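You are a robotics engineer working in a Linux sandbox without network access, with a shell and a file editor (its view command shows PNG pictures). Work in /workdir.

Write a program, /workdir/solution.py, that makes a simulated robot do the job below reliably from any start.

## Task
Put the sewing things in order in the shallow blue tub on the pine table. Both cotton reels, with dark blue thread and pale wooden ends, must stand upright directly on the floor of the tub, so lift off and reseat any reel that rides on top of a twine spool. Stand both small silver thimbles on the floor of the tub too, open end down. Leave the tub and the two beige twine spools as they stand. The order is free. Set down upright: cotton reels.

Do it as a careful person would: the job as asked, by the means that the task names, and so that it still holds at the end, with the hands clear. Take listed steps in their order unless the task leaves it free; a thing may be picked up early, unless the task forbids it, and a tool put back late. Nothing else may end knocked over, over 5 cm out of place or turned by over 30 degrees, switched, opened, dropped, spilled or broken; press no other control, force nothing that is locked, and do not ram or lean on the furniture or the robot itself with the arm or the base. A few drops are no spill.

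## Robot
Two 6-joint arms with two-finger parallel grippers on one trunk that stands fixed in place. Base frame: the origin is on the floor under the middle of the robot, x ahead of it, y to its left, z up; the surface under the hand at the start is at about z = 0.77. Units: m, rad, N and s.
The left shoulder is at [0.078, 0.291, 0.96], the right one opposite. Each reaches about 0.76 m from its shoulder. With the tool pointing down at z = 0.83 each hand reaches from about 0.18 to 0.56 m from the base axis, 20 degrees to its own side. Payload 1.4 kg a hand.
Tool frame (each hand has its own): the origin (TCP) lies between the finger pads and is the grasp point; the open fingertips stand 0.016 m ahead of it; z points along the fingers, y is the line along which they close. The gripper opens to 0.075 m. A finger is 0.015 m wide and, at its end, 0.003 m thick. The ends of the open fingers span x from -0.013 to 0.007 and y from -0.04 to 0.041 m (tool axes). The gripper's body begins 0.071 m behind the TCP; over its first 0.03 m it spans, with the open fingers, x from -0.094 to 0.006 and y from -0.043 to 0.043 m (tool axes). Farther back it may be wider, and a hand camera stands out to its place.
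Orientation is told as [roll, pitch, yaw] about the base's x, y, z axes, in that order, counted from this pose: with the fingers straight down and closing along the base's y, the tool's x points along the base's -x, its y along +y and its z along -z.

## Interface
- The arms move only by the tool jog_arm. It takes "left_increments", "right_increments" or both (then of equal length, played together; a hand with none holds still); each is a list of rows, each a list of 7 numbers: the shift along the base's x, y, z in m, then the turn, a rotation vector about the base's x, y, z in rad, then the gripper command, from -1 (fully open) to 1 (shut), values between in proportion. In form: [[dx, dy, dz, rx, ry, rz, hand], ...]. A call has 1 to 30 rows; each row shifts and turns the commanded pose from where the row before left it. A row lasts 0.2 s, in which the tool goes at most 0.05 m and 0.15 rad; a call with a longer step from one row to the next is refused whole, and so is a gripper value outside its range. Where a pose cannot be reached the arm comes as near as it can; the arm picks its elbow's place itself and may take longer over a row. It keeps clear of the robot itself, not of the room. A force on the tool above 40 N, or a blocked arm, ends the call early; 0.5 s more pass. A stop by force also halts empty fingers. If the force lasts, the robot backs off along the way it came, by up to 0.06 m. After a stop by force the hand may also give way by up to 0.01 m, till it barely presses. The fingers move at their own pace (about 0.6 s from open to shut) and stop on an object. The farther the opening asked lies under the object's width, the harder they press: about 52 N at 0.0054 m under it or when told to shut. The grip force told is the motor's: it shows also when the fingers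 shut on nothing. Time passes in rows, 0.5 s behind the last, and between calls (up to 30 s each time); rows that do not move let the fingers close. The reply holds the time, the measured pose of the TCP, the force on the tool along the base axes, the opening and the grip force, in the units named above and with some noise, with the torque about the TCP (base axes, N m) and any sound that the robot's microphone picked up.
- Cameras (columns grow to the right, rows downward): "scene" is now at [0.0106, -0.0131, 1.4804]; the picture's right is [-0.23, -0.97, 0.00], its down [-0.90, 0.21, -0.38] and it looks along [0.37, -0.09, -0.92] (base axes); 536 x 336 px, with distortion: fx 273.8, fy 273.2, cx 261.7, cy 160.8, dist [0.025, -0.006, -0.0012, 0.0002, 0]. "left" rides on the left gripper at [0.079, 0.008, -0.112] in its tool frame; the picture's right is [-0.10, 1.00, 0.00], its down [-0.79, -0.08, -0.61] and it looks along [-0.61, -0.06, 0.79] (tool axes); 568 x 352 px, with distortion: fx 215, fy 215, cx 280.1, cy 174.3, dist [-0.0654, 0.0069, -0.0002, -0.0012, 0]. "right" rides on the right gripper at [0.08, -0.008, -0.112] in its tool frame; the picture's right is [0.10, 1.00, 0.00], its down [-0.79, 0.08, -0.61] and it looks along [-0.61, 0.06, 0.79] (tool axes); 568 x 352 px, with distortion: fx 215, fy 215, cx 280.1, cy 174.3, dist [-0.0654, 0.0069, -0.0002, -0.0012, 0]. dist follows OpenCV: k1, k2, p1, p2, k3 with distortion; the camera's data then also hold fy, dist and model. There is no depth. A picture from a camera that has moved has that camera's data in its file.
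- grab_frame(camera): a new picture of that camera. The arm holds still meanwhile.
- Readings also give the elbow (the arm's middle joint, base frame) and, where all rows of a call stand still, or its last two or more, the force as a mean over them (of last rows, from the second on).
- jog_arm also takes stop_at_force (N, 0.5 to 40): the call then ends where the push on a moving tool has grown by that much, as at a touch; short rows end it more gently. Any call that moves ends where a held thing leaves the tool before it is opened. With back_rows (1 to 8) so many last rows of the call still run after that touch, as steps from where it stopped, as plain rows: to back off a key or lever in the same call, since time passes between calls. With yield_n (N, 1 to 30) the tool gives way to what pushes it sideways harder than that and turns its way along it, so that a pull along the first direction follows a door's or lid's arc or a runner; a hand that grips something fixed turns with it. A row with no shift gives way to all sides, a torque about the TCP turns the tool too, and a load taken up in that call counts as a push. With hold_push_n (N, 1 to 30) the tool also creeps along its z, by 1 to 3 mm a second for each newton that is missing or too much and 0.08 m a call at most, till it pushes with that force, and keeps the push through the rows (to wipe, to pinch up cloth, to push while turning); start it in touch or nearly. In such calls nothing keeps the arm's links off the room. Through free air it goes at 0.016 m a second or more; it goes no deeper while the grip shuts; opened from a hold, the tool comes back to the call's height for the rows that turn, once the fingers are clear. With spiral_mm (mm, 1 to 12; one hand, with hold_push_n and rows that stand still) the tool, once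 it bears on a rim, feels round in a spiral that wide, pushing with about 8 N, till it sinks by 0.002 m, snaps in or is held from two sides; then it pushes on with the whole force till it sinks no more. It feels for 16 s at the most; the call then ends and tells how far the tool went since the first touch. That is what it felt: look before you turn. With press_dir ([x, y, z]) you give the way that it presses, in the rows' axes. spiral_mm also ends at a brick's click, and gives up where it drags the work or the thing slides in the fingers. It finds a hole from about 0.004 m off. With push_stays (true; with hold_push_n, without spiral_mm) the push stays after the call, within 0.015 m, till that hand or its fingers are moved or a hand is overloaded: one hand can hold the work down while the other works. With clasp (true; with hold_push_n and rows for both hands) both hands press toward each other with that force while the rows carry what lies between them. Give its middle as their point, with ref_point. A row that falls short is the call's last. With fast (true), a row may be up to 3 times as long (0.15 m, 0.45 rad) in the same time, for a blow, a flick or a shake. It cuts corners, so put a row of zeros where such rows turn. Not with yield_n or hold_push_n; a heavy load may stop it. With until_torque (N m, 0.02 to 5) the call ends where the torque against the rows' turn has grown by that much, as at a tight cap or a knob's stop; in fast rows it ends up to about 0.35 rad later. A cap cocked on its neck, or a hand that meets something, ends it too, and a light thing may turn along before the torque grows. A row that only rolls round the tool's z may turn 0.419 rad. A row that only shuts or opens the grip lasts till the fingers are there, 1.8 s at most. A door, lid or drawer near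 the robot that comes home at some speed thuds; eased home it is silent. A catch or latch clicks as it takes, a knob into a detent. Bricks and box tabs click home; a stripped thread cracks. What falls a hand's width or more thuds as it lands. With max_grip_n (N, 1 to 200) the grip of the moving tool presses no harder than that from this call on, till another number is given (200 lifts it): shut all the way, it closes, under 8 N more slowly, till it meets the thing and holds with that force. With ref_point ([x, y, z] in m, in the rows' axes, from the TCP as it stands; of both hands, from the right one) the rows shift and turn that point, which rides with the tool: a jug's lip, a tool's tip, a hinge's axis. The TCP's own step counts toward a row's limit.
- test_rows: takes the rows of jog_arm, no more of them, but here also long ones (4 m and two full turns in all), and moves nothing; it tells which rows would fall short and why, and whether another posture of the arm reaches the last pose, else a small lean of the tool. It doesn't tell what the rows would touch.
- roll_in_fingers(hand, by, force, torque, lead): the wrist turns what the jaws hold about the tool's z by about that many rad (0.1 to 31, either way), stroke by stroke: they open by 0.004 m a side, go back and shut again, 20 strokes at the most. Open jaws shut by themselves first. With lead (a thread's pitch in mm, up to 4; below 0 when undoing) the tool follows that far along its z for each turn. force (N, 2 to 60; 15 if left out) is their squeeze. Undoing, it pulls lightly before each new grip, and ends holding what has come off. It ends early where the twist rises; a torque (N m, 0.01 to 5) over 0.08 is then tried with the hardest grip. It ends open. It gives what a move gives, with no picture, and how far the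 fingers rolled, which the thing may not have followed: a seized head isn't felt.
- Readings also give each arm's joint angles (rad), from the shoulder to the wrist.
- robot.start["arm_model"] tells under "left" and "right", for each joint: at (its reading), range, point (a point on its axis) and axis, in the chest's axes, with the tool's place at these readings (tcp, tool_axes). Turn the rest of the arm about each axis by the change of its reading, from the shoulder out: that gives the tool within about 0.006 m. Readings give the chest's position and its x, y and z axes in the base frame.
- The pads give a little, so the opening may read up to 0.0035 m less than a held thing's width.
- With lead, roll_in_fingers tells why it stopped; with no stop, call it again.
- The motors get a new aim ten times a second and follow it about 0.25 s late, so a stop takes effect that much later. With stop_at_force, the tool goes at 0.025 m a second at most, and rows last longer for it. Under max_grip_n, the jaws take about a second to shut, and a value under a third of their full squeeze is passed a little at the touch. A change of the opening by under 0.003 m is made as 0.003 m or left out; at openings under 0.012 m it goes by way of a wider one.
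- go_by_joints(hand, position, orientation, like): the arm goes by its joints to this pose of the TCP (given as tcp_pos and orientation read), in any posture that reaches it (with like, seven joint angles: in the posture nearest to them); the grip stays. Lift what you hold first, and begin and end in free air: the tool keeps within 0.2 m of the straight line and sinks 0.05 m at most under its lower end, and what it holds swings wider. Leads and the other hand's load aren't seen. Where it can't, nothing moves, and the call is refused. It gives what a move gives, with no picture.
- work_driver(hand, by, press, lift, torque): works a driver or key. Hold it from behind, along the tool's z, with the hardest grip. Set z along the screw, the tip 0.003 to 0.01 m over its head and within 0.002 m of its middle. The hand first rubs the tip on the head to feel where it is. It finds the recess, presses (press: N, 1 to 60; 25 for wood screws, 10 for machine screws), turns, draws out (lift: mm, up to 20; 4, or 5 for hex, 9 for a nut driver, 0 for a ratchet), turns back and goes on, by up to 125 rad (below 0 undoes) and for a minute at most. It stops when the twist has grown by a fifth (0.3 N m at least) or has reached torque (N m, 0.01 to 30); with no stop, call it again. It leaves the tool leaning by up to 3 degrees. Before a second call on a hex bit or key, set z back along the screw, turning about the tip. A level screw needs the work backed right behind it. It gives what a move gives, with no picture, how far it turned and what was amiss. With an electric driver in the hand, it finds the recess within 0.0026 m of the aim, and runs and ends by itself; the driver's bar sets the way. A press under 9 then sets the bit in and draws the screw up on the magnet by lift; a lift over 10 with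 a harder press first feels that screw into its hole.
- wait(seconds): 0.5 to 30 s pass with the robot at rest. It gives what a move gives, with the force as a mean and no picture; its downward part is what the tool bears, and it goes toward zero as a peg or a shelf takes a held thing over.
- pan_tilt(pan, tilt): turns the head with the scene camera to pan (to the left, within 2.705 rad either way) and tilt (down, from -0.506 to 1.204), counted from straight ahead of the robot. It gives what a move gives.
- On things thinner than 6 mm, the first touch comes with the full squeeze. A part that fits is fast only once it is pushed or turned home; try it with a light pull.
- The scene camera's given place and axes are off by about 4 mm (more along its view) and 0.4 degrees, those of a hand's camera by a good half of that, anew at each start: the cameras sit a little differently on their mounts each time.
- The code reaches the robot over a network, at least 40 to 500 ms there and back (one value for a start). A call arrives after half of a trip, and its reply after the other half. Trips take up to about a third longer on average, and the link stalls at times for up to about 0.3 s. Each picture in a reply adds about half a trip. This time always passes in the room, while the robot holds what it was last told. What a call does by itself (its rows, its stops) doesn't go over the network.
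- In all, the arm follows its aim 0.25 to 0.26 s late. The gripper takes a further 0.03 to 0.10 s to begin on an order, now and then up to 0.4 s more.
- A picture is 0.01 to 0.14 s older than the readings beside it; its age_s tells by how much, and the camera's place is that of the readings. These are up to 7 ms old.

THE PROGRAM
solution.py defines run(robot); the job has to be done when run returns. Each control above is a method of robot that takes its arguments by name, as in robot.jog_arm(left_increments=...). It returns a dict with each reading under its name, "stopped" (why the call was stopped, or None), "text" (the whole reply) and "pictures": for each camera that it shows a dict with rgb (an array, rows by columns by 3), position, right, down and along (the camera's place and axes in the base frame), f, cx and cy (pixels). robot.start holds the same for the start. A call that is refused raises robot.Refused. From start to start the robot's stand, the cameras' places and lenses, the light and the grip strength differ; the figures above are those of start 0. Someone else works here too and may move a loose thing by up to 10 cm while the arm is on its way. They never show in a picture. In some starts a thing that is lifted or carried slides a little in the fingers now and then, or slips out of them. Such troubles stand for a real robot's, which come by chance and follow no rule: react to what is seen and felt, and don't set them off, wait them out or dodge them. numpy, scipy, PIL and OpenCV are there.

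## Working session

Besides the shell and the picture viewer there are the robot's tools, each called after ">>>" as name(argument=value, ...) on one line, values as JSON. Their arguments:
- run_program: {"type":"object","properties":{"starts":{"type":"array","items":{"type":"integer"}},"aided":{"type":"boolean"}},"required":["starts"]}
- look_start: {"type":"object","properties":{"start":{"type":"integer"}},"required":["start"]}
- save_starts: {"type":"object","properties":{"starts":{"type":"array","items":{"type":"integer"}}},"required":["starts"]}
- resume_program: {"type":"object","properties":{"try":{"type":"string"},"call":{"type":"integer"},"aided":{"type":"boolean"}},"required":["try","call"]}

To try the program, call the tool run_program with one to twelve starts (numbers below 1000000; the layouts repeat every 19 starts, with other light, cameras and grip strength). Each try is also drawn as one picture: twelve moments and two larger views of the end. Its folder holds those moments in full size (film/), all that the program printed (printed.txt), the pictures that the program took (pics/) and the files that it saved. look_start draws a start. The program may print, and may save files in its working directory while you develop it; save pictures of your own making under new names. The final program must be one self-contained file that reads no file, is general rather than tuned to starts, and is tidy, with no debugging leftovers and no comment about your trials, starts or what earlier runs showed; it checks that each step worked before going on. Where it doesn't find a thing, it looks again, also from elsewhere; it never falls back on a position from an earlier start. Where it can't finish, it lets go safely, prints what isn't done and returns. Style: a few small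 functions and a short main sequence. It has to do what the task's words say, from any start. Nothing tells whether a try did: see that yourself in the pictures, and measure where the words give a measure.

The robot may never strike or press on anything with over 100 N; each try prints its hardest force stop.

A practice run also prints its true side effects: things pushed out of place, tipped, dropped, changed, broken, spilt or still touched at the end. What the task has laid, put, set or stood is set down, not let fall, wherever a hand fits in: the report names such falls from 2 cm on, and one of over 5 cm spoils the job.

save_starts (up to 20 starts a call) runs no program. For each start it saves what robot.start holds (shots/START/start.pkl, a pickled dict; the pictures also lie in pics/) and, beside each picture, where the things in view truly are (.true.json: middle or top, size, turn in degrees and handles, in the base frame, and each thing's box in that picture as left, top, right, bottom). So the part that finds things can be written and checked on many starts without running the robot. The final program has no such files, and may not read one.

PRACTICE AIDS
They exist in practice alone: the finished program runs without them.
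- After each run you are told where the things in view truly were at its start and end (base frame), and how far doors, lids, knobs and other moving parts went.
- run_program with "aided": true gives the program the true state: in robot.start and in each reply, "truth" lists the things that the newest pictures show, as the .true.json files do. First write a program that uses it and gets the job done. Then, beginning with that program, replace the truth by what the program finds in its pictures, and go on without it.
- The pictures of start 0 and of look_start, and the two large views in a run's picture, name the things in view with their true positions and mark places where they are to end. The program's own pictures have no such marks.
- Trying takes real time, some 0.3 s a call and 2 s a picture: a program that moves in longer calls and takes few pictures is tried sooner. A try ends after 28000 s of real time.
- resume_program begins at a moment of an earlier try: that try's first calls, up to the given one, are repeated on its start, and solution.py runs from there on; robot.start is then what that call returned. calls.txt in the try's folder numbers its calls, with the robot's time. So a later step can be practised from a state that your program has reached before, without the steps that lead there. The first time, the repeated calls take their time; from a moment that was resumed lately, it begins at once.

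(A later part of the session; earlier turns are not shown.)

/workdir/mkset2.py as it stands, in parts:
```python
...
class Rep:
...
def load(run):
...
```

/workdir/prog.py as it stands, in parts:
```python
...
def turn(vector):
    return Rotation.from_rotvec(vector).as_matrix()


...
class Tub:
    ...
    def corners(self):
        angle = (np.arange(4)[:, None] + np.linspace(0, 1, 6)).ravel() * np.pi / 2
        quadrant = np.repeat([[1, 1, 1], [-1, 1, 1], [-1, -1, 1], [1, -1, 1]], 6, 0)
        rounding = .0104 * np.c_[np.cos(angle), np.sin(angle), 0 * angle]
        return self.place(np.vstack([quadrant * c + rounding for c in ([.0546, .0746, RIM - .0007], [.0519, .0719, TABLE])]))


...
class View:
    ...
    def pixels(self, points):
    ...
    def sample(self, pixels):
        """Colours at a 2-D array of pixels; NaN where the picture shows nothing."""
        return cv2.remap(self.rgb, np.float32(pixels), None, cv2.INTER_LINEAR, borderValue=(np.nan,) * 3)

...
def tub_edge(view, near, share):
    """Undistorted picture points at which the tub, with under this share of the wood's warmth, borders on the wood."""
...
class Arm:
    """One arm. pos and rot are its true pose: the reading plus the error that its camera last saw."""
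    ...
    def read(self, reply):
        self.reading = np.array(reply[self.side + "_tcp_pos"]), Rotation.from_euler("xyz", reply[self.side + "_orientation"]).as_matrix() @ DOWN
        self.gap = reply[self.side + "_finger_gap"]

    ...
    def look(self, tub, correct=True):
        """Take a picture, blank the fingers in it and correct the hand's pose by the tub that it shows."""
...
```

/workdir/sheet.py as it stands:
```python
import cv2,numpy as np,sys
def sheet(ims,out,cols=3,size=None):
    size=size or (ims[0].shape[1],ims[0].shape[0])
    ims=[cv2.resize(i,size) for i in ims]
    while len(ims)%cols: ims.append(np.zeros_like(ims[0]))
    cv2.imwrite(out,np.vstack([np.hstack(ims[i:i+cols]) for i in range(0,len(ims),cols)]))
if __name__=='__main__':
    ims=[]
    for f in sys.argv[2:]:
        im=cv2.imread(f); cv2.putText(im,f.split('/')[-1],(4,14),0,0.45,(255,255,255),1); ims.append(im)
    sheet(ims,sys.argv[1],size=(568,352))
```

```bash
cd /workdir && cat > t31.py <<'EOF'
import pickle,numpy as np,glob,sys,cv2
import prog as P
from sheet import sheet
from scipy.spatial.transform import Rotation as Ro
np.set_printoptions(suppress=True,precision=1,linewidth=200)
def att(R): return 'h%d l%d'%(np.degrees(np.arctan2(-R[0,1],R[1,1])),np.degrees(np.arcsin(np.cross(R[:,1],[0,0,1])@R[:,2])))
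ims=[]
for run in sorted(glob.glob(sys.argv[1])):
    L=pickle.load(open(run+'/log.pkl','rb')); s=L[0][2]; call=0
    rd=lambda r,a:(np.array(r[a+'_tcp_pos']),Ro.from_euler('xyz',r[a+'_orientation']))
    aim={a:rd(s,a) for a in('left','right')}; prev=-9; hist=[]
    for n,kw,r in L:
        if n not in('note','start'): call+=1
        if n=='grab_frame':
            pic=(call,r['pictures'][kw['camera']]['rgb'])
            for t in r['truth']:
                if 'tub' in t['name']: top=np.array(t.get('top') or t['centre'])*[1,1,0]
        if n=='note' and kw['name']=='look': err=kw['args'][0]['error']
        if n!='jog_arm': continue
        a='left' if 'left_increments' in kw else 'right'; p,q=aim[a]
        for row in kw[a+'_increments']: p=p+row[:3]; q=Ro.from_rotvec(row[3:6])*q
        aim[a]=p,q; m,o=rd(r,a); bad=r['stopped'] or 'out of reach' in r['text']
        hist.append((m[2]*1000).round())
        if bad: aim[a]=m,o
        if (bad or np.linalg.norm(p-m)>.02 and m[2]<.87) and call>prev+2:
            prev=call
            print(run[9:],call,a[0],((m+err[:3]-top)*1000).round(),att(P.turn(err[3:])@o.as_matrix()@P.DOWN),'lead',(p-m)*1000,'F',np.array(r[a+'_wrist_force']),'gap',r[a+'_finger_gap'],'q',np.array(r[a+'_joint angles'])[[1,3,4,5,6]],hist[-4:] and np.array(hist[-4:]),[l[-110:] for l in r['text'].split('\n') if 'out of reach' in l])
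            im=pic[1][:,:,::-1].copy(); cv2.putText(im,'%s %d'%(run[9:],pic[0]),(4,14),0,.5,(255,255,255),1); ims.append(cv2.resize(im,(568,352)))
sheet(ims,'view/a.png',cols=3)
EOF
python t31.py 'runs/017*'
```

```text
start102 196 l [ 35.  -9. 815.] h15 l27 lead [ -9.9   6.6 -35.3] F [-3.3  0.5  8. ] gap 0.0175 q [1.  1.1 0.8 1.9 1. ] [831. 821. 818. 816.] []
start106 25 l [-25.  29. 855.] h-101 l-11 lead [ 2.4 17.8 -1.2] F [ 0.9 -0.5  0.1] gap 0.0 q [ 0.9  1.1  1.2  1.8 -1. ] [841. 840. 858. 859.] []
start106 59 l [-149.  128.  803.] h-75 l-25 lead [ -4.8   2.4 -29.1] F [-0.4 -2.  12.8] gap 0.0148 q [ 0.8  1.6  1.1  1.8 -0.5] [810. 798. 797. 796.] []
start106 78 l [-108.  207.  807.] h-106 l-36 lead [ -2.9  -1.4 -20.9] F [-1.1  1.6 11.8] gap 0.017 q [ 0.7  2.   0.8  2.2 -1. ] [819. 802. 794. 794.] []
start107 52 r [-129. -213.  815.] h15 l-15 lead [ -6.6  -1.  -27.8] F [-0.4 -0.2 13. ] gap 0.0279 q [0.8 1.5 1.2 1.6 0.1] [824. 816. 804. 802.] []
start109 51 l [-164.  136.  801.] h45 l-36 lead [  4.5   0.7 -20.5] F [-3.7  1.3  8.7] gap 0.0143 q [0.8 1.6 1.1 1.1 0.8] [815. 805. 804. 803.] []
start113 82 l [ 40. 162. 806.] h-35 l40 lead [  1.    1.1 -23.6] F [-10.3   3.4  19.1] gap 0.0331 q [ 0.5  2.2 -0.3  1.5 -0.1] [824. 807. 799. 797.] []
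```

View /workdir/view/a.png

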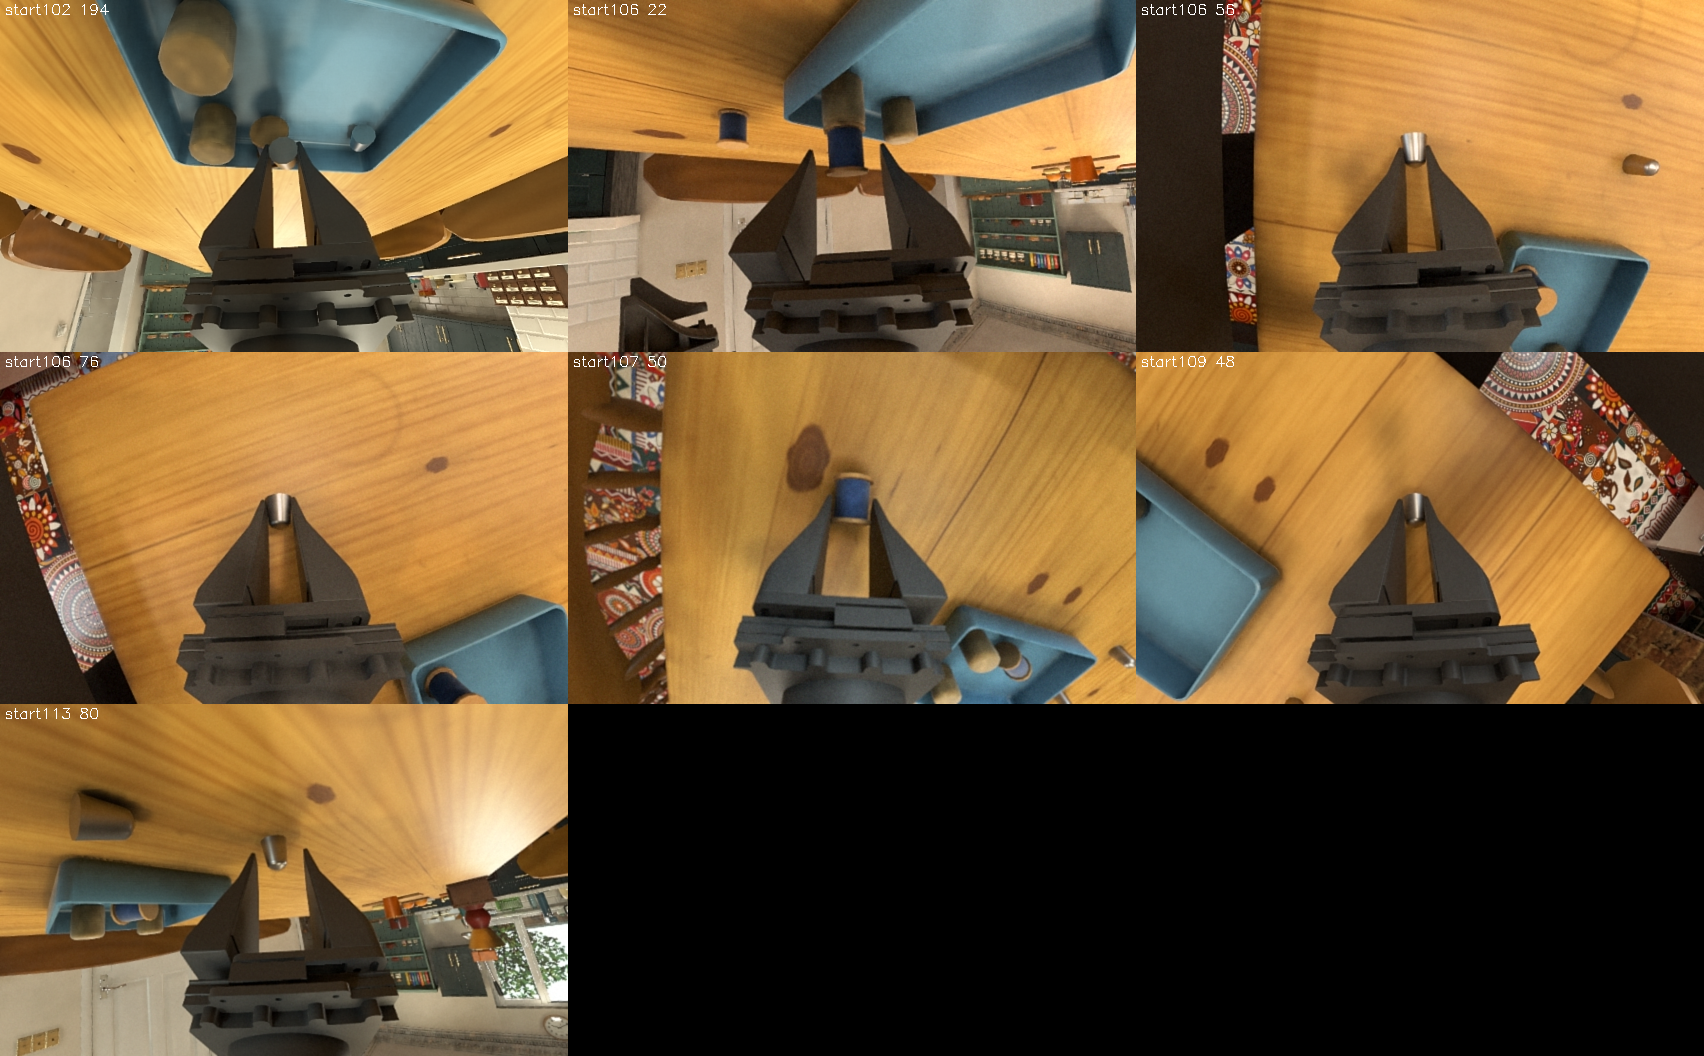

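```bash
cd /workdir && cat kin.py; cat > t32.py <<'EOF'
"""hand error from fresh tub fits (true tub), for model fitting"""
import pickle,numpy as np,glob,sys,warnings
import prog as P
from mkset2 import Rep
from multiprocessing import Pool
warnings.simplefilter('ignore')
def one(run):
    L=pickle.load(open(run+'/log.pkl','rb')); rob=Rep(L[0][2]); arms={s:P.Arm(rob,s) for s in('left','right')}; out=[]; call=0; q={}
    for n,kw,r in L:
        if n not in('note','start'): call+=1
        if n=='jog_arm':
            s='left' if 'left_increments' in kw else 'right'; arms[s].read(r); q[s]=r[s+'_joint angles']; last=r
        if n!='grab_frame': continue
        cam=kw['camera']
        for t in r['truth']:
            if 'tub' in t['name']: tub=P.Tub([*(t.get('top') or t['centre'])[:2],np.radians(t['yaw']-90)])
        if cam=='scene': continue
        rob.cur=r; a=arms[cam]; keep=a.error; a.error=np.zeros(6); v=a.look(tub)
        if v.fits:
            e=P.tub_edge(v,tub.mid,.11); px=v.pixels(tub.corners()[:24]); vis=np.isfinite(v.sample(px[None])[0,:,0]).mean()
            out.append(dict(call=call,side=cam,q=np.array(q[cam]),pos=a.reading[0],rot=a.reading[1],err=a.error,n=len(e),vis=vis,gap=a.gap,dist=np.linalg.norm(v.eye-tub.mid-[0,0,.79]),F=last[cam+'_wrist_force']))
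    return run,L[0][2]['arm_model'],L[0][2]['chest position'],out
if __name__=='__main__':
    with Pool(2) as p: R=p.map(one,sorted(glob.glob('runs/017_*')+glob.glob('runs/015_*')))
    pickle.dump(R,open('errs.pkl','wb')); print([len(r[3]) for r in R])
EOF
OMP_NUM_THREADS=1 python t32.py
```

```text
import numpy as np, pickle
from scipy.spatial.transform import Rotation as Rot
from scipy.optimize import least_squares
M=pickle.load(open('/workdir/shots/0/start.pkl','rb'))['arm_model']
def fk(h,q,M=M):
    m=M[h]; p=np.array(m['tcp']); R=np.array(m['tool_axes']).T
    for i in range(6,-1,-1):
        a=np.array(m['axis'][i]);
        if not a.any(): continue
        D=Rot.from_rotvec(a/np.linalg.norm(a)*(q[i]-m['at'][i])).as_matrix(); c=np.array(m['point'][i])
        p=c+D@(p-c); R=D@R
    return p+[0,0,0.96],R
DOWN=np.diag([-1.,1,-1])
def ori(yaw,lean): return Rot.from_euler('yz',[-lean,yaw]).as_matrix()@DOWN
def ik(h,p,R):
    m=M[h]; idx=[0,1,3,4,5,6]; lo,hi=np.array(m['range'])[idx].T
    def res(x):
        q=np.zeros(7); q[idx]=x; P,A=fk(h,q); return np.r_[P-p,0.2*Rot.from_matrix(A@R.T).as_rotvec()]
    r=least_squares(res,np.clip(np.array(m['at'])[idx],lo+.01,hi-.01),bounds=(lo,hi))
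    return r.x,np.linalg.norm(r.fun)
if __name__=='__main__':
    np.set_printoptions(suppress=True,precision=2)
    for lean in (-30,-20,-10,0,10,15,20,25,30,40,50):
        o=[]
        for z in (0.79,0.83,0.87,0.92):
            ok=[d for d in np.arange(0.2,0.75,0.01) if (lambda r:r[1]<1e-3 and r[0][3]<1.49)(ik('right',np.array([0.06+d,-0.3,z]),ori(0,np.radians(lean))))]
            o.append((round(float(min(ok)),2),round(float(max(ok)),2)) if ok else None)
        print(lean,o)
[79, 74, 65, 67, 75, 63, 77, 66, 83, 72, 93, 90, 83, 63]
```

```bash
cd /workdir && cat > t33.py <<'EOF'
import pickle,numpy as np,sys
from scipy.spatial.transform import Rotation as Ro
np.set_printoptions(suppress=True,precision=1,linewidth=200)
R=pickle.load(open('errs.pkl','rb'))
def jac(m,q,chest,pos):
    T=np.eye(3); t=np.array(chest,float); cols=[]; pts=[]
    for at,p,a,x in zip(m['at'],m['point'],m['axis'],q):
        p=np.array(p);a=np.array(a)
        if not a.any(): continue
        A=T@a; Pn=T@p+t; cols.append(np.r_[np.cross(A,pos-Pn),A]); pts.append(Pn)
        D=Ro.from_rotvec(a*(x-at)).as_matrix(); t=t+T@(p-D@p); T=T@D
    return np.array(cols).T,np.array(pts)
def design(d,m,chest,kind):
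    J,pts=jac(m[d['side']],d['q'],chest,d['pos']); R=d['rot']
    if kind=='const': return np.eye(6),np.repeat([.01,.08],3)
    tool=np.block([[R,np.zeros((3,3))],[np.zeros((3,3)),R]]); lens=R@np.array([.08,0,-.112]); K=np.array([[0,-lens[2],lens[1]],[lens[2],0,-lens[0]],[-lens[1],lens[0],0]]); tool[:3,3:]=K@R
    cols=[J,tool]; sig=[[.03]*6,[.001]*3+[.005]*3]
    if kind=='joint+sag':
        com=d['pos']-.12*R[:,2]; tau=J[3:].T@np.zeros(3)
        tau=np.array([np.cross(com-p,[0,0,-1])@a for p,a in zip(pts,J[3:].T)])
        cols.append(J*tau); sig.append([.1]*6)
    return np.hstack(cols),np.concatenate(sig)
W=1/np.repeat([.0015,.008],3)
for kind in('const','joint','joint+sag'):
    res=[];res2=[];X=[]
    for run,m,chest,D in R:
        for side in('left','right'):
            d=[x for x in D if x['side']==side and x['vis']>.75 and x['dist']<.32]
            A=[design(x,m,chest,kind) for x in d]; sig=A[0][1]; A=np.array([a[0] for a in A]); E=np.array([x['err'] for x in d])
            def fit(idx): return np.linalg.lstsq(np.vstack([(A[idx]*W[:,None]).reshape(-1,len(sig)),np.diag(1/sig)]),np.r_[(E[idx]*W).ravel(),0*sig],rcond=None)[0]
            x=fit(np.arange(len(d))); X.append(x); r=E-A@x; r2=(E-A@fit(np.arange(2)))[2:]
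            if '017' in run: res.append(r); res2.append(r2)
    for name,r in(('all',res),('from 2',res2)):
        r=np.vstack(r)*np.repeat([1000,57.3],3); print('%-10s %-7s'%(kind,name),len(r),'rms',np.sqrt((r**2).mean(0)),'p97',np.percentile(abs(r),97,axis=0))
    if kind!='const': X=np.array(X); print('   mean',X.mean(0)*1000,'\n   std',X.std(0)*1000)
EOF
python t33.py
```

```text
const      all     178 rms [2.4 2.9 1.8 1.1 1.2 0.6] p97 [5.2 7.  4.5 2.9 2.8 1.8]
const      from 2  154 rms [2.8 3.4 2.  1.2 1.3 0.7] p97 [6.4 8.9 5.5 3.3 2.9 2. ]
joint      all     178 rms [1.8 2.2 1.6 0.8 1.  0.5] p97 [4.2 4.4 4.  1.2 2.9 1.3]
joint      from 2  154 rms [2.2 3.  1.9 0.9 1.2 0.6] p97 [5.  7.6 4.5 1.8 3.7 1.8]
   mean [ -5.3  14.1 -14.   18.2   6.1  -2.5  -0.2  -0.    0.1  -1.9  -4.9   0.8] 
   std [13.3 28.3 38.6 44.9 22.8 64.7  1.4  0.7  1.1  2.   4.7  2.6]
joint+sag  all     178 rms [1.8 2.1 1.4 0.7 1.  0.5] p97 [4.2 4.1 3.8 1.1 2.9 1.3]
joint+sag  from 2  154 rms [2.3 3.  2.3 0.8 1.1 0.6] p97 [5.1 7.6 5.2 1.8 3.6 1.8]
   mean [ -5.3   1.6 -14.9  17.1   6.1  -2.5  -0.2  -0.    0.1  -1.7  -4.    0.8   0.   30.2   9.1  -9.9  36.2   0.9] 
   std [13.2 33.5 31.2 47.3 23.  64.7  1.2  0.7  0.9  2.2  4.5  2.5  0.  35.  74.1 81.2 44.3  7.8]
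```

```bash
cd /workdir && wc -l prog.py && sed -n 1,420p prog.py
```

```text
837 prog.py
"""Stand both cotton reels and both thimbles upright on the floor of the blue tub.

Every round looks afresh, moves one thing and so also checks the round before. The head camera
finds the tub and rough spots on the table. The hand cameras find the exact poses, and the tub's
outline in their pictures tells where the hand truly is.
"""
from collections import namedtuple
from contextlib import suppress

import cv2
import numpy as np
from scipy.ndimage import maximum_filter, percentile_filter
from scipy.optimize import least_squares
from scipy.spatial.transform import Rotation

TABLE, FLOOR, RIM, SPOOL_TOP = .770, .774, .800, .810   # heights, m
TRAVEL = .880                   # height at which an empty hand moves about
ROUNDS, OPEN, SQUEEZE = 14, .0755, 15
UP = np.array([0., 0., 1.])
DOWN = np.diag([-1., 1., -1.])  # the tool's axes with the fingers straight down

# Points in the tool frame; a finger's sections are (z, x of the slanted edge, thickness).
PINCH, LENS = np.array([-.001, 0, .0115]), np.array([.08, 0, -.112])
FINGER = np.array([[.015, -.005, .003], [-.013, -.027, .0066], [-.05, -.056, .023], [-.071, -.072, .026]])


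class Setback(Exception):
    """A step did not work; the next round looks again."""


# ---------------------------------------------------------------- geometry

def unit(v):
    return v / (np.linalg.norm(v, axis=-1, keepdims=True) + 1e-12)


def turn(vector):
    return Rotation.from_rotvec(vector).as_matrix()


def grid(*ranges):
    return np.stack(np.meshgrid(*ranges, indexing="ij"), -1).reshape(-1, len(ranges))


def ramp(x, zero, one):
    return np.clip((x - zero) / (one - zero), 0, 1)


def beyond(a, b):
    """Signed distance from a box, given the distances past its faces in two directions."""
    return np.hypot(np.maximum(a, 0), np.maximum(b, 0)) + np.minimum(np.maximum(a, b), 0)


def attitude(heading, lean):
    """Tool axes: closing level, facing along heading, fingertips leaning ahead."""
    return Rotation.from_euler("yz", np.stack(np.broadcast_arrays(-lean, heading), -1)).as_matrix() @ DOWN


class Tub:
    def __init__(self, pose):
        self.mid, self.rot = np.r_[pose[:2], 0], turn(UP * pose[2])

    def place(self, local):
        return self.mid + local @ self.rot.T

    def outside(self, points):
        """Level distance from the wall, negative within the tub."""
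        local = abs((points - self.mid) @ self.rot)
        return beyond(local[..., 0] - .0635, local[..., 1] - .0835)

    def ground(self, points):
        return np.where(self.outside(points) < 0, FLOOR, TABLE)

    def hides(self, points, eye):
        """Whether the wall stands between the eye and the points."""
        at_rim = eye + (points - eye) * np.minimum((eye[2] - RIM) / (eye[2] - points[..., 2:]), 1)
        return self.outside(points) * self.outside(at_rim) < 0

    def corners(self):
        angle = (np.arange(4)[:, None] + np.linspace(0, 1, 6)).ravel() * np.pi / 2
        quadrant = np.repeat([[1, 1, 1], [-1, 1, 1], [-1, -1, 1], [1, -1, 1]], 6, 0)
        rounding = .0104 * np.c_[np.cos(angle), np.sin(angle), 0 * angle]
        return self.place(np.vstack([quadrant * c + rounding for c in ([.0546, .0746, RIM - .0007], [.0519, .0719, TABLE])]))


# ---------------------------------------------------------------- the things
# Their points are (sideways, toward the camera, along the axis); edges also carry a normal.

def arc(height, radius, half, outward):
    c, s = np.cos(np.radians(np.linspace(20, 160, 6))), np.sin(np.radians(np.linspace(20, 160, 6)))
    return np.c_[radius * c, half * radius * s, np.full(6, height), c, half * s, outward * s]


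def flank(side, low, high):
    height, radius = np.linspace(low, high, 6).T
    return np.c_[side * radius, 0 * radius, height, np.tile([side, 0, 0], (6, 1))]


def ring(heights, radius, degrees):
    return np.array([[radius * np.cos(a), radius * np.sin(a), h] for h in heights for a in np.radians(degrees)])


Kind = namedtuple("Kind", "name radius half taper edges body top")
Thing = namedtuple("Thing", "kind centre axis score")
FRONT, ROUND = (55, 90, 125), np.arange(0, 360, 60)
REEL = Kind("cotton reel", .0145, .016, 0,
            np.vstack([arc(.016, .0142, -1, 1), arc(.014, .0142, 1, -1), arc(-.014, .0112, 1, -1)]
                      + [flank(s, (-.012, .0112), (.001, .0112)) for s in (1, -1)]),
            ring((-.010, -.005), .0112, FRONT), ring([.016], .008, ROUND))
THIMBLE = Kind("thimble", .0085, .011, .12,
               np.vstack([arc(.009, .0068, -1, 1), arc(-.011, .009, 1, -1)]
                         + [flank(s, (-.010, .0089), (.008, .0069)) for s in (1, -1)]),
               ring((-.008, -.003, .002), .008, (40, 65, 90, 115, 140)), np.vstack([ring([.010], .004, ROUND), [0, 0, .011]]))
SPOOL = Kind("twine spool", .015, .018, 0,
             np.vstack([arc(.018, .014, -1, 1), arc(-.018, .014, 1, -1)]
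                       + [flank(s, (-.014, .0145), (.014, .0145)) for s in (1, -1)]),
             ring((-.008, .002), .0145, FRONT), ring([.018], .008, ROUND))


def extent(kind, cosine):
    """Half of a thing's size along a direction that has this cosine to its axis."""
    return kind.half * abs(cosine) + kind.radius * np.sqrt(np.maximum(1 - cosine ** 2, 0))


def rest_height(kind, axis):
    """Height of a thing's centre over what it rests on."""
    return extent(kind, axis[..., 2]) - kind.half * kind.taper * (abs(axis[..., 2]) < .2)


def standing(thing):
    return thing.axis[2] > .9


def in_place(thing, tub):
    return standing(thing) and tub.outside(thing.centre) < 0 and thing.centre[2] - thing.kind.half < FLOOR + .005


# ---------------------------------------------------------------- seeing

class View:
    """A picture with its camera; fits tells whether the tub's outline has confirmed the camera's pose."""

    def __init__(self, picture, tub=None):
        self.tub, self.fits = tub, False
        self.rgb = cv2.GaussianBlur(picture["rgb"].astype(np.float32), (0, 0), .7)
        self.lens = np.array([[picture["f"], 0, picture["cx"]], [0, picture.get("fy", picture["f"]), picture["cy"]], [0, 0, 1]])
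        self.dist = np.array(picture.get("dist", np.zeros(5)), float)
        self.axes = Rotation.from_matrix(np.array([picture["right"], picture["down"], picture["along"]]).T).as_matrix()
        self.eye = np.array(picture["position"], float)

    def pixels(self, points):
        p = ((points - self.eye) @ self.axes).astype(np.float32)
        x, y = (np.clip(p[..., i] / np.maximum(p[..., 2], .01), -2, 2) for i in (0, 1))
        k1, k2, p1, p2, k3 = self.dist.astype(np.float32)
        q = x * x + y * y
        bulge = 1 + q * (k1 + q * (k2 + q * k3)) + 2 * (p1 * y + p2 * x)
        flat = np.stack([x * bulge + p2 * q, y * bulge + p1 * q], -1)
        return flat * np.float32(self.lens.diagonal()[:2]) + np.float32(self.lens[:2, 2])

    def flat(self, pixels):
        return cv2.undistortPoints(np.reshape(pixels, (-1, 1, 2)).astype(float), self.lens, self.dist)[:, 0]

    def on_table(self, pixels):
        rays = np.c_[self.flat(pixels), np.ones(len(pixels))] @ self.axes.T
        return self.eye + rays * (TABLE - self.eye[2]) / np.minimum(rays[:, 2:], -1e-3)

    def sample(self, pixels):
        """Colours at a 2-D array of pixels; NaN where the picture shows nothing."""
        return cv2.remap(self.rgb, np.float32(pixels), None, cv2.INTER_LINEAR, borderValue=(np.nan,) * 3)

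    def colours(self, points):
        return self.sample(self.pixels(points))

    def hide(self, points):
        cv2.fillConvexPoly(self.rgb, cv2.convexHull(self.pixels(points).round().astype(np.int32)), (np.nan,) * 3)


def warmth(c):
    return (c[..., 0] - c[..., 2]) / (c[..., 0] + c[..., 2] + 10)


def purple(c):
    return (c[..., 0] + c[..., 2] - 2 * c[..., 1]) / (c.sum(-1) * 2 / 3 + 10)


def contrast(a, b):
    step = np.nan_to_num(np.linalg.norm(a - b, axis=-1) / (np.linalg.norm(a + b, axis=-1) / 2 + 20))
    return step / (step + .3)


def climb(score, x, steps):
    """Search ever finer grids round x; score rates many rows at once."""
    for step in steps:
        tries = x + grid(*[np.arange(-3, 4)] * len(x)) * step
        scores = score(tries)
        x = tries[scores.argmax()]
    return x, scores.max()


def wood_warmth(view, near):
    warm = warmth(view.colours(near + grid(*[np.arange(-.15, .15, .01)] * 2, [TABLE])[None]))
    return np.median(warm[warm > .1]) if (warm > .1).any() else 1


def tub_edge(view, near, share):
    """Undistorted picture points at which the tub, with under this share of the wood's warmth, borders on the wood."""
    wood = wood_warmth(view, near)
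    blue = warmth(view.rgb) < share * wood
    blue[blue] = np.linalg.norm((view.on_table(np.argwhere(blue)[:, ::-1]) - near)[:, :2], axis=1) < .22
    _, labels, stats, _ = cv2.connectedComponentsWithStats(cv2.morphologyEx(np.uint8(blue), cv2.MORPH_OPEN, np.ones((3, 3))))
    area = np.r_[0, stats[1:, 4]]
    if area.max() < 150:
        return np.zeros((0, 2))
    hull = cv2.convexHull(np.argwhere((area > .15 * area.max())[labels])[:, ::-1].astype(np.int32))[:, 0]
    edge = np.array([np.r_[a + unit(d) * s, unit(d)[::-1] * [1, -1]]
                     for a, d in zip(hull, np.roll(hull, -1, 0) - hull) for s in np.arange(0, np.linalg.norm(d), 2.)])
    across = np.arange(-6, 14.01, .5)
    colours = view.sample(edge[:, None, :2] + edge[:, None, 2:] * across[:, None])
    rise = np.nan_to_num(np.gradient(colours[..., 0] - colours[..., 2], axis=1)).clip(0)
    i, k = np.arange(len(edge)), 6 + rise[:, 6:-10].argmax(1)
    weight = rise ** 2 * (abs(across - across[k][:, None]) <= 2) + 1e-9
    warm = warmth(colours) / wood
    good = (warm[i, k + 6] > .48) & (warm[i, k + 10] > .48) & (warm[i, k - 6] < share + .1)
    points = edge[:, :2] + edge[:, 2:] * ((weight * across).sum(1) / weight.sum(1))[:, None]
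    return view.flat(points)[good]


def fit_outline(view, edge, corners, start, sigma):
    """Fit x, kept near start, so that corners(x) in camera axes outline the edge; None if they don't."""
    def misses(x):
        seen = corners(x)
        flat = seen[:, :2] / np.maximum(seen[:, 2:], .01)
        hull = flat[cv2.convexHull(np.float32(flat), returnPoints=False)[:, 0]]
        normals = unit((np.roll(hull, -1, 0) - hull)[:, ::-1] * [1, -1])
        return (edge @ normals.T - (hull * normals).sum(1)).max(1) * view.lens[0, 0]

    if len(edge) < 30:
        return None
    x = start
    for scale in (8, 3, 1, .5):
        weight = 1 / np.hypot(1, misses(x) / scale) / max(scale, 1)
        x = least_squares(lambda y: np.r_[weight * misses(y), (y - start) / sigma], x, x_scale=sigma).x
    return x if np.mean(abs(misses(x)) < 1.5) > .6 else None


def locate_tub(view):
    edge = tub_edge(view, np.array([.46, 0, 0]), .53)
    if len(edge) >= 30:
        rays = np.c_[edge, np.ones(len(edge))] @ view.axes.T
        middle, sides, angle = cv2.minAreaRect(np.float32(view.eye + rays * (RIM - view.eye[2]) / rays[:, 2:])[:, :2].copy())
        start = np.r_[middle, np.radians(angle + 90 * (sides[0] > sides[1]))]
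        pose = fit_outline(view, edge, lambda x: (Tub(x).corners() - view.eye) @ view.axes, start, np.array([.05, .05, .3]))
        if pose is not None:
            return Tub(pose)
    return None


def table_spots(view, tub):
    """Small patches on the table that are less warm than the wood round them, clearest first."""
    xs, ys = np.arange(-.24, .24, .003), np.arange(-.34, .34, .003)
    points = (tub.mid + grid(xs, ys, [TABLE + .012])).reshape(len(xs), len(ys), 3)
    warm = np.nan_to_num(warmth(view.colours(points))) / wood_warmth(view, tub.mid)
    circle = abs(np.hypot(*np.mgrid[-9:10, -9:10]) - 9) < .5
    wood = percentile_filter(warm, 25, footprint=circle, mode="nearest")
    depth = wood - cv2.GaussianBlur(warm, (0, 0), 1)
    peaks = (depth == maximum_filter(depth, 11)) & (depth > .13) & (wood > .72)
    peaks &= (tub.outside(points) > .008) & ~tub.hides(points, view.eye)
    return list(points[peaks][np.argsort(-depth[peaks])][:6])


def colour_fit(kind, upright, body, top, beside):
    """From 0 to 1: how well the colours on a thing's side, on its end and beside it suit its kind."""
    side, end, around = body.mean(1), top.mean(1), np.median(beside, 1)
    if kind is REEL:
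        return [ramp(warmth(top).min(1), 0, .15), ramp(warmth(end) - warmth(side), .03, .12),
                ramp(purple(side), -.04, 0), ramp(purple(side) - purple(around), .02, .06)]
    if kind is SPOOL:
        return [ramp(warmth(top).min(1), 0, .15), ramp(warmth(body).min(1), -.05, .05), ramp(warmth(side) - warmth(around), .05, .2)]
    # A thimble is bright where it faces up: on its cap or, lying, all along its side. Upright sides mirror the ground.
    rows = body.reshape(len(body), 3, -1, 3).transpose(1, 2, 0, 3)
    patches, dull, ground = (top.transpose(1, 0, 2)[None], side, side) if upright else (rows, rows.min(1), around)
    bright = (patches ** 6).mean(1) ** (1 / 6)
    return np.min([ramp(abs(warmth(bright) - warmth(ground)), .05, .15), ramp(abs(warmth(bright) - .1), .22, .14),
                   ramp(bright.min(-1) / (around.min(-1) + 5), .75, 1.05),
                   ramp(bright.min(-1) / (dull.min(-1) + 5), 1.1, 1.5 + .4 * upright)], 1)


def match(view, kind, centres, axes, blur):
    """How well the view shows a thing's colours and outline in each of these poses; NaN if hidden."""
    sight = view.eye - centres
    axes = np.broadcast_to(axes, sight.shape)
    side = unit(np.cross(axes, sight))
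    near, facing = np.cross(side, axes), np.sign((axes * sight).sum(-1, keepdims=True))
    frame = np.stack([side, near * facing, axes] if kind.taper else [side, near, axes * facing], 1)
    beside = ring([-.006, .006], kind.radius + .005, (0, 180))
    body, top, beside = (view.colours(centres[:, None] + p @ frame) for p in (kind.body, kind.top, beside))
    score = np.prod(colour_fit(kind, abs(axes[0, 2]) > .7, body, top, np.nan_to_num(beside)), 0)
    score[view.tub.hides(centres, view.eye)] = np.nan
    some = score > 0
    if some.any():
        point = centres[some, None] + kind.edges[:, :3] @ frame[some]
        normal = kind.edges[:, 3:] @ frame[some] * max(blur, 1.2 * np.linalg.norm(sight[0]) / view.lens[0, 0])
        across, along = (contrast(view.colours(point - d), view.colours(point + d))
                         for d in (normal, np.cross(normal, unit(sight[some])[:, None])))
        score[some] *= (across - along).clip(0).mean(1)
    return score


def rate(views, kind, centres, axes, blur=0):
    """The match over the views that show a pose; what only one of several views supports counts little."""
    roots = np.sqrt([match(view, kind, centres, axes, blur) for view in views])
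    return (np.nansum(roots, 0) / np.maximum(np.isfinite(roots).sum(0), min(len(views), 2))) ** 2


def refine(views, thing, steps=(.0007, .0002)):
    """Shift a thing on its support, and turn it if it lies, to where it matches best."""
    lying = abs(thing.axis[2]) < .5

    def poses(x):
        return thing.centre + np.c_[x[:, :2], 0 * x[:, 0]], turn(np.outer(x[:, -1] * 100 * lying, UP)) @ thing.axis

    x = np.zeros(2 + lying)
    for step in steps:
        x, score = climb(lambda tries: rate(views, thing.kind, *poses(tries), .7 * step), x, [step])
    return Thing(thing.kind, *(p[0] for p in poses(x[None])), score)


def triangulate(views, thing):
    """Shift a thing freely, mostly along the last line of sight, to where it matches all views best."""
    sight = unit(thing.centre - views[-1].eye)
    level = unit(np.cross(sight, UP))
    ways = np.array([level, np.cross(sight, level), 5 * sight])
    x, _ = climb(lambda x: rate(views, thing.kind, thing.centre + x @ ways, thing.axis) - 20 * ((x @ ways) ** 2).sum(1),
                 np.zeros(3), (.001, .0004, .00015))
    return thing._replace(centre=thing.centre + x @ ways)


def rest_poses():
    """Every way in which a thing can rest: its kind, its axis and how far it is raised."""
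    yield from [(SPOOL, UP, 0), (REEL, UP, 0), (REEL, UP, SPOOL_TOP - FLOOR), (THIMBLE, UP, 0), (THIMBLE, -UP, 0)]
    for kind, count in ((REEL, 9), (THIMBLE, 18)):
        for angle in np.radians(20 * np.arange(count)):
            yield kind, unit(np.array([np.cos(angle), np.sin(angle), -kind.taper])), 0


def candidates(views, tub, middle, reach):
    """Poses within reach of a point in which the views may show a thing."""
    offsets = np.arange(-reach, reach, .0025)
    places = middle * [1, 1, 0] + grid(offsets, offsets, [0])
    outside = tub.outside(places)
    for kind, axis, raised in rest_poses():
        centres = places + np.outer(tub.ground(places) + raised + rest_height(kind, axis), UP)
        possible = (abs(outside) > kind.radius - .001) & ((outside < 0) | (kind is not SPOOL and not raised))
        if possible.any():
            scores = np.zeros(len(places))
            scores[possible] = rate(views, kind, centres[possible], axis, .002)
            peaks = (scores == maximum_filter(scores.reshape(len(offsets), -1), 7).ravel()) & (scores > .03)
            yield from (refine(views, Thing(kind, centre, axis, 0)) for centre in centres[peaks])


def find(views, tub, middle, reach):
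    """The things that the views show within reach of a point."""
    things = distinct(candidates(views, tub, middle, reach + .02))
    return [t for t in things if t.score > .1 and abs(t.centre - middle)[:2].max() < reach]


def distinct(things):
    """Of things that claim the same place, keep the best match."""
    kept = []
    for thing in sorted(things, key=lambda t: -t.score * (1 if standing(t) else .8)):
        if all(np.linalg.norm(thing.centre - k.centre) > .85 * (thing.kind.radius + k.kind.radius) for k in kept):
            kept.append(thing)
    return kept


def mount_error(view, pos, rot, gap):
    """How far the camera sits from its given place (tool axes), told by the open fingertips."""
    edges = np.vstack([np.linspace([.007, .0028, .013, 0, 1, 0], [.007, .006, -.013, 0, 1, 0], 6),
                       np.linspace([-.005, 0, .015, 0, -1, 0], [-.025, 0, -.011, 0, -1, 0], 4),
                       [[.007, .001, .015, 0, 0, 1.5]] * 2, [.003, 0, .015, 0, -1, 0]]) + [0, gap / 2 + .0006, 0, 0, 0, 0]
    points, normals = np.hsplit(np.vstack([edges, edges * [1, -1, 1, 1, -1, 1]]), 2)
    shift = np.zeros(3)
    for step, reach in ((.002, .0015), (.0007, .0008), (.0002, .0007)):
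        shift, _ = climb(lambda x: contrast(*[view.colours(pos + (points + s * normals - x[:, None]) @ rot.T)
                                              for s in (-reach, reach)]).mean(-1), shift, [step])
    return shift


# ---------------------------------------------------------------- moving

def finger_sections(gap, side, sections=FINGER):
    return np.array([[(x, side * (gap / 2 + y), z) for x in np.linspace(far, .007, 4) for y in (0, thick)] for z, far, thick in sections])


class Arm:
    """One arm. pos and rot are its true pose: the reading plus the error that its camera last saw."""

    def __init__(self, robot, side):
        self.robot, self.side, self.sign = robot, side, 1 if side == "left" else -1
        self.shoulder = np.array([.06, .3 * self.sign, .96])
        self.headings = -self.sign * np.radians(np.arange(-55, 116, 10))
        self.error, self.mounts = np.zeros(6), []
        self.opening, self.parked, self.other = OPEN, False, None
        self.read(robot.start)
        self.aim = self.reading

    def read(self, reply):
        self.reading = np.array(reply[self.side + "_tcp_pos"]), Rotation.from_euler("xyz", reply[self.side + "_orientation"]).as_matrix() @ DOWN
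        self.gap = reply[self.side + "_finger_gap"]

    @property
    def pos(self):
        return self.reading[0] + self.error[:3]

    @property
    def rot(self):
        return turn(self.error[3:]) @ self.reading[1]

    def as_read(self, pos, rot):
        return pos - self.error[:3], turn(-self.error[3:]) @ rot
```

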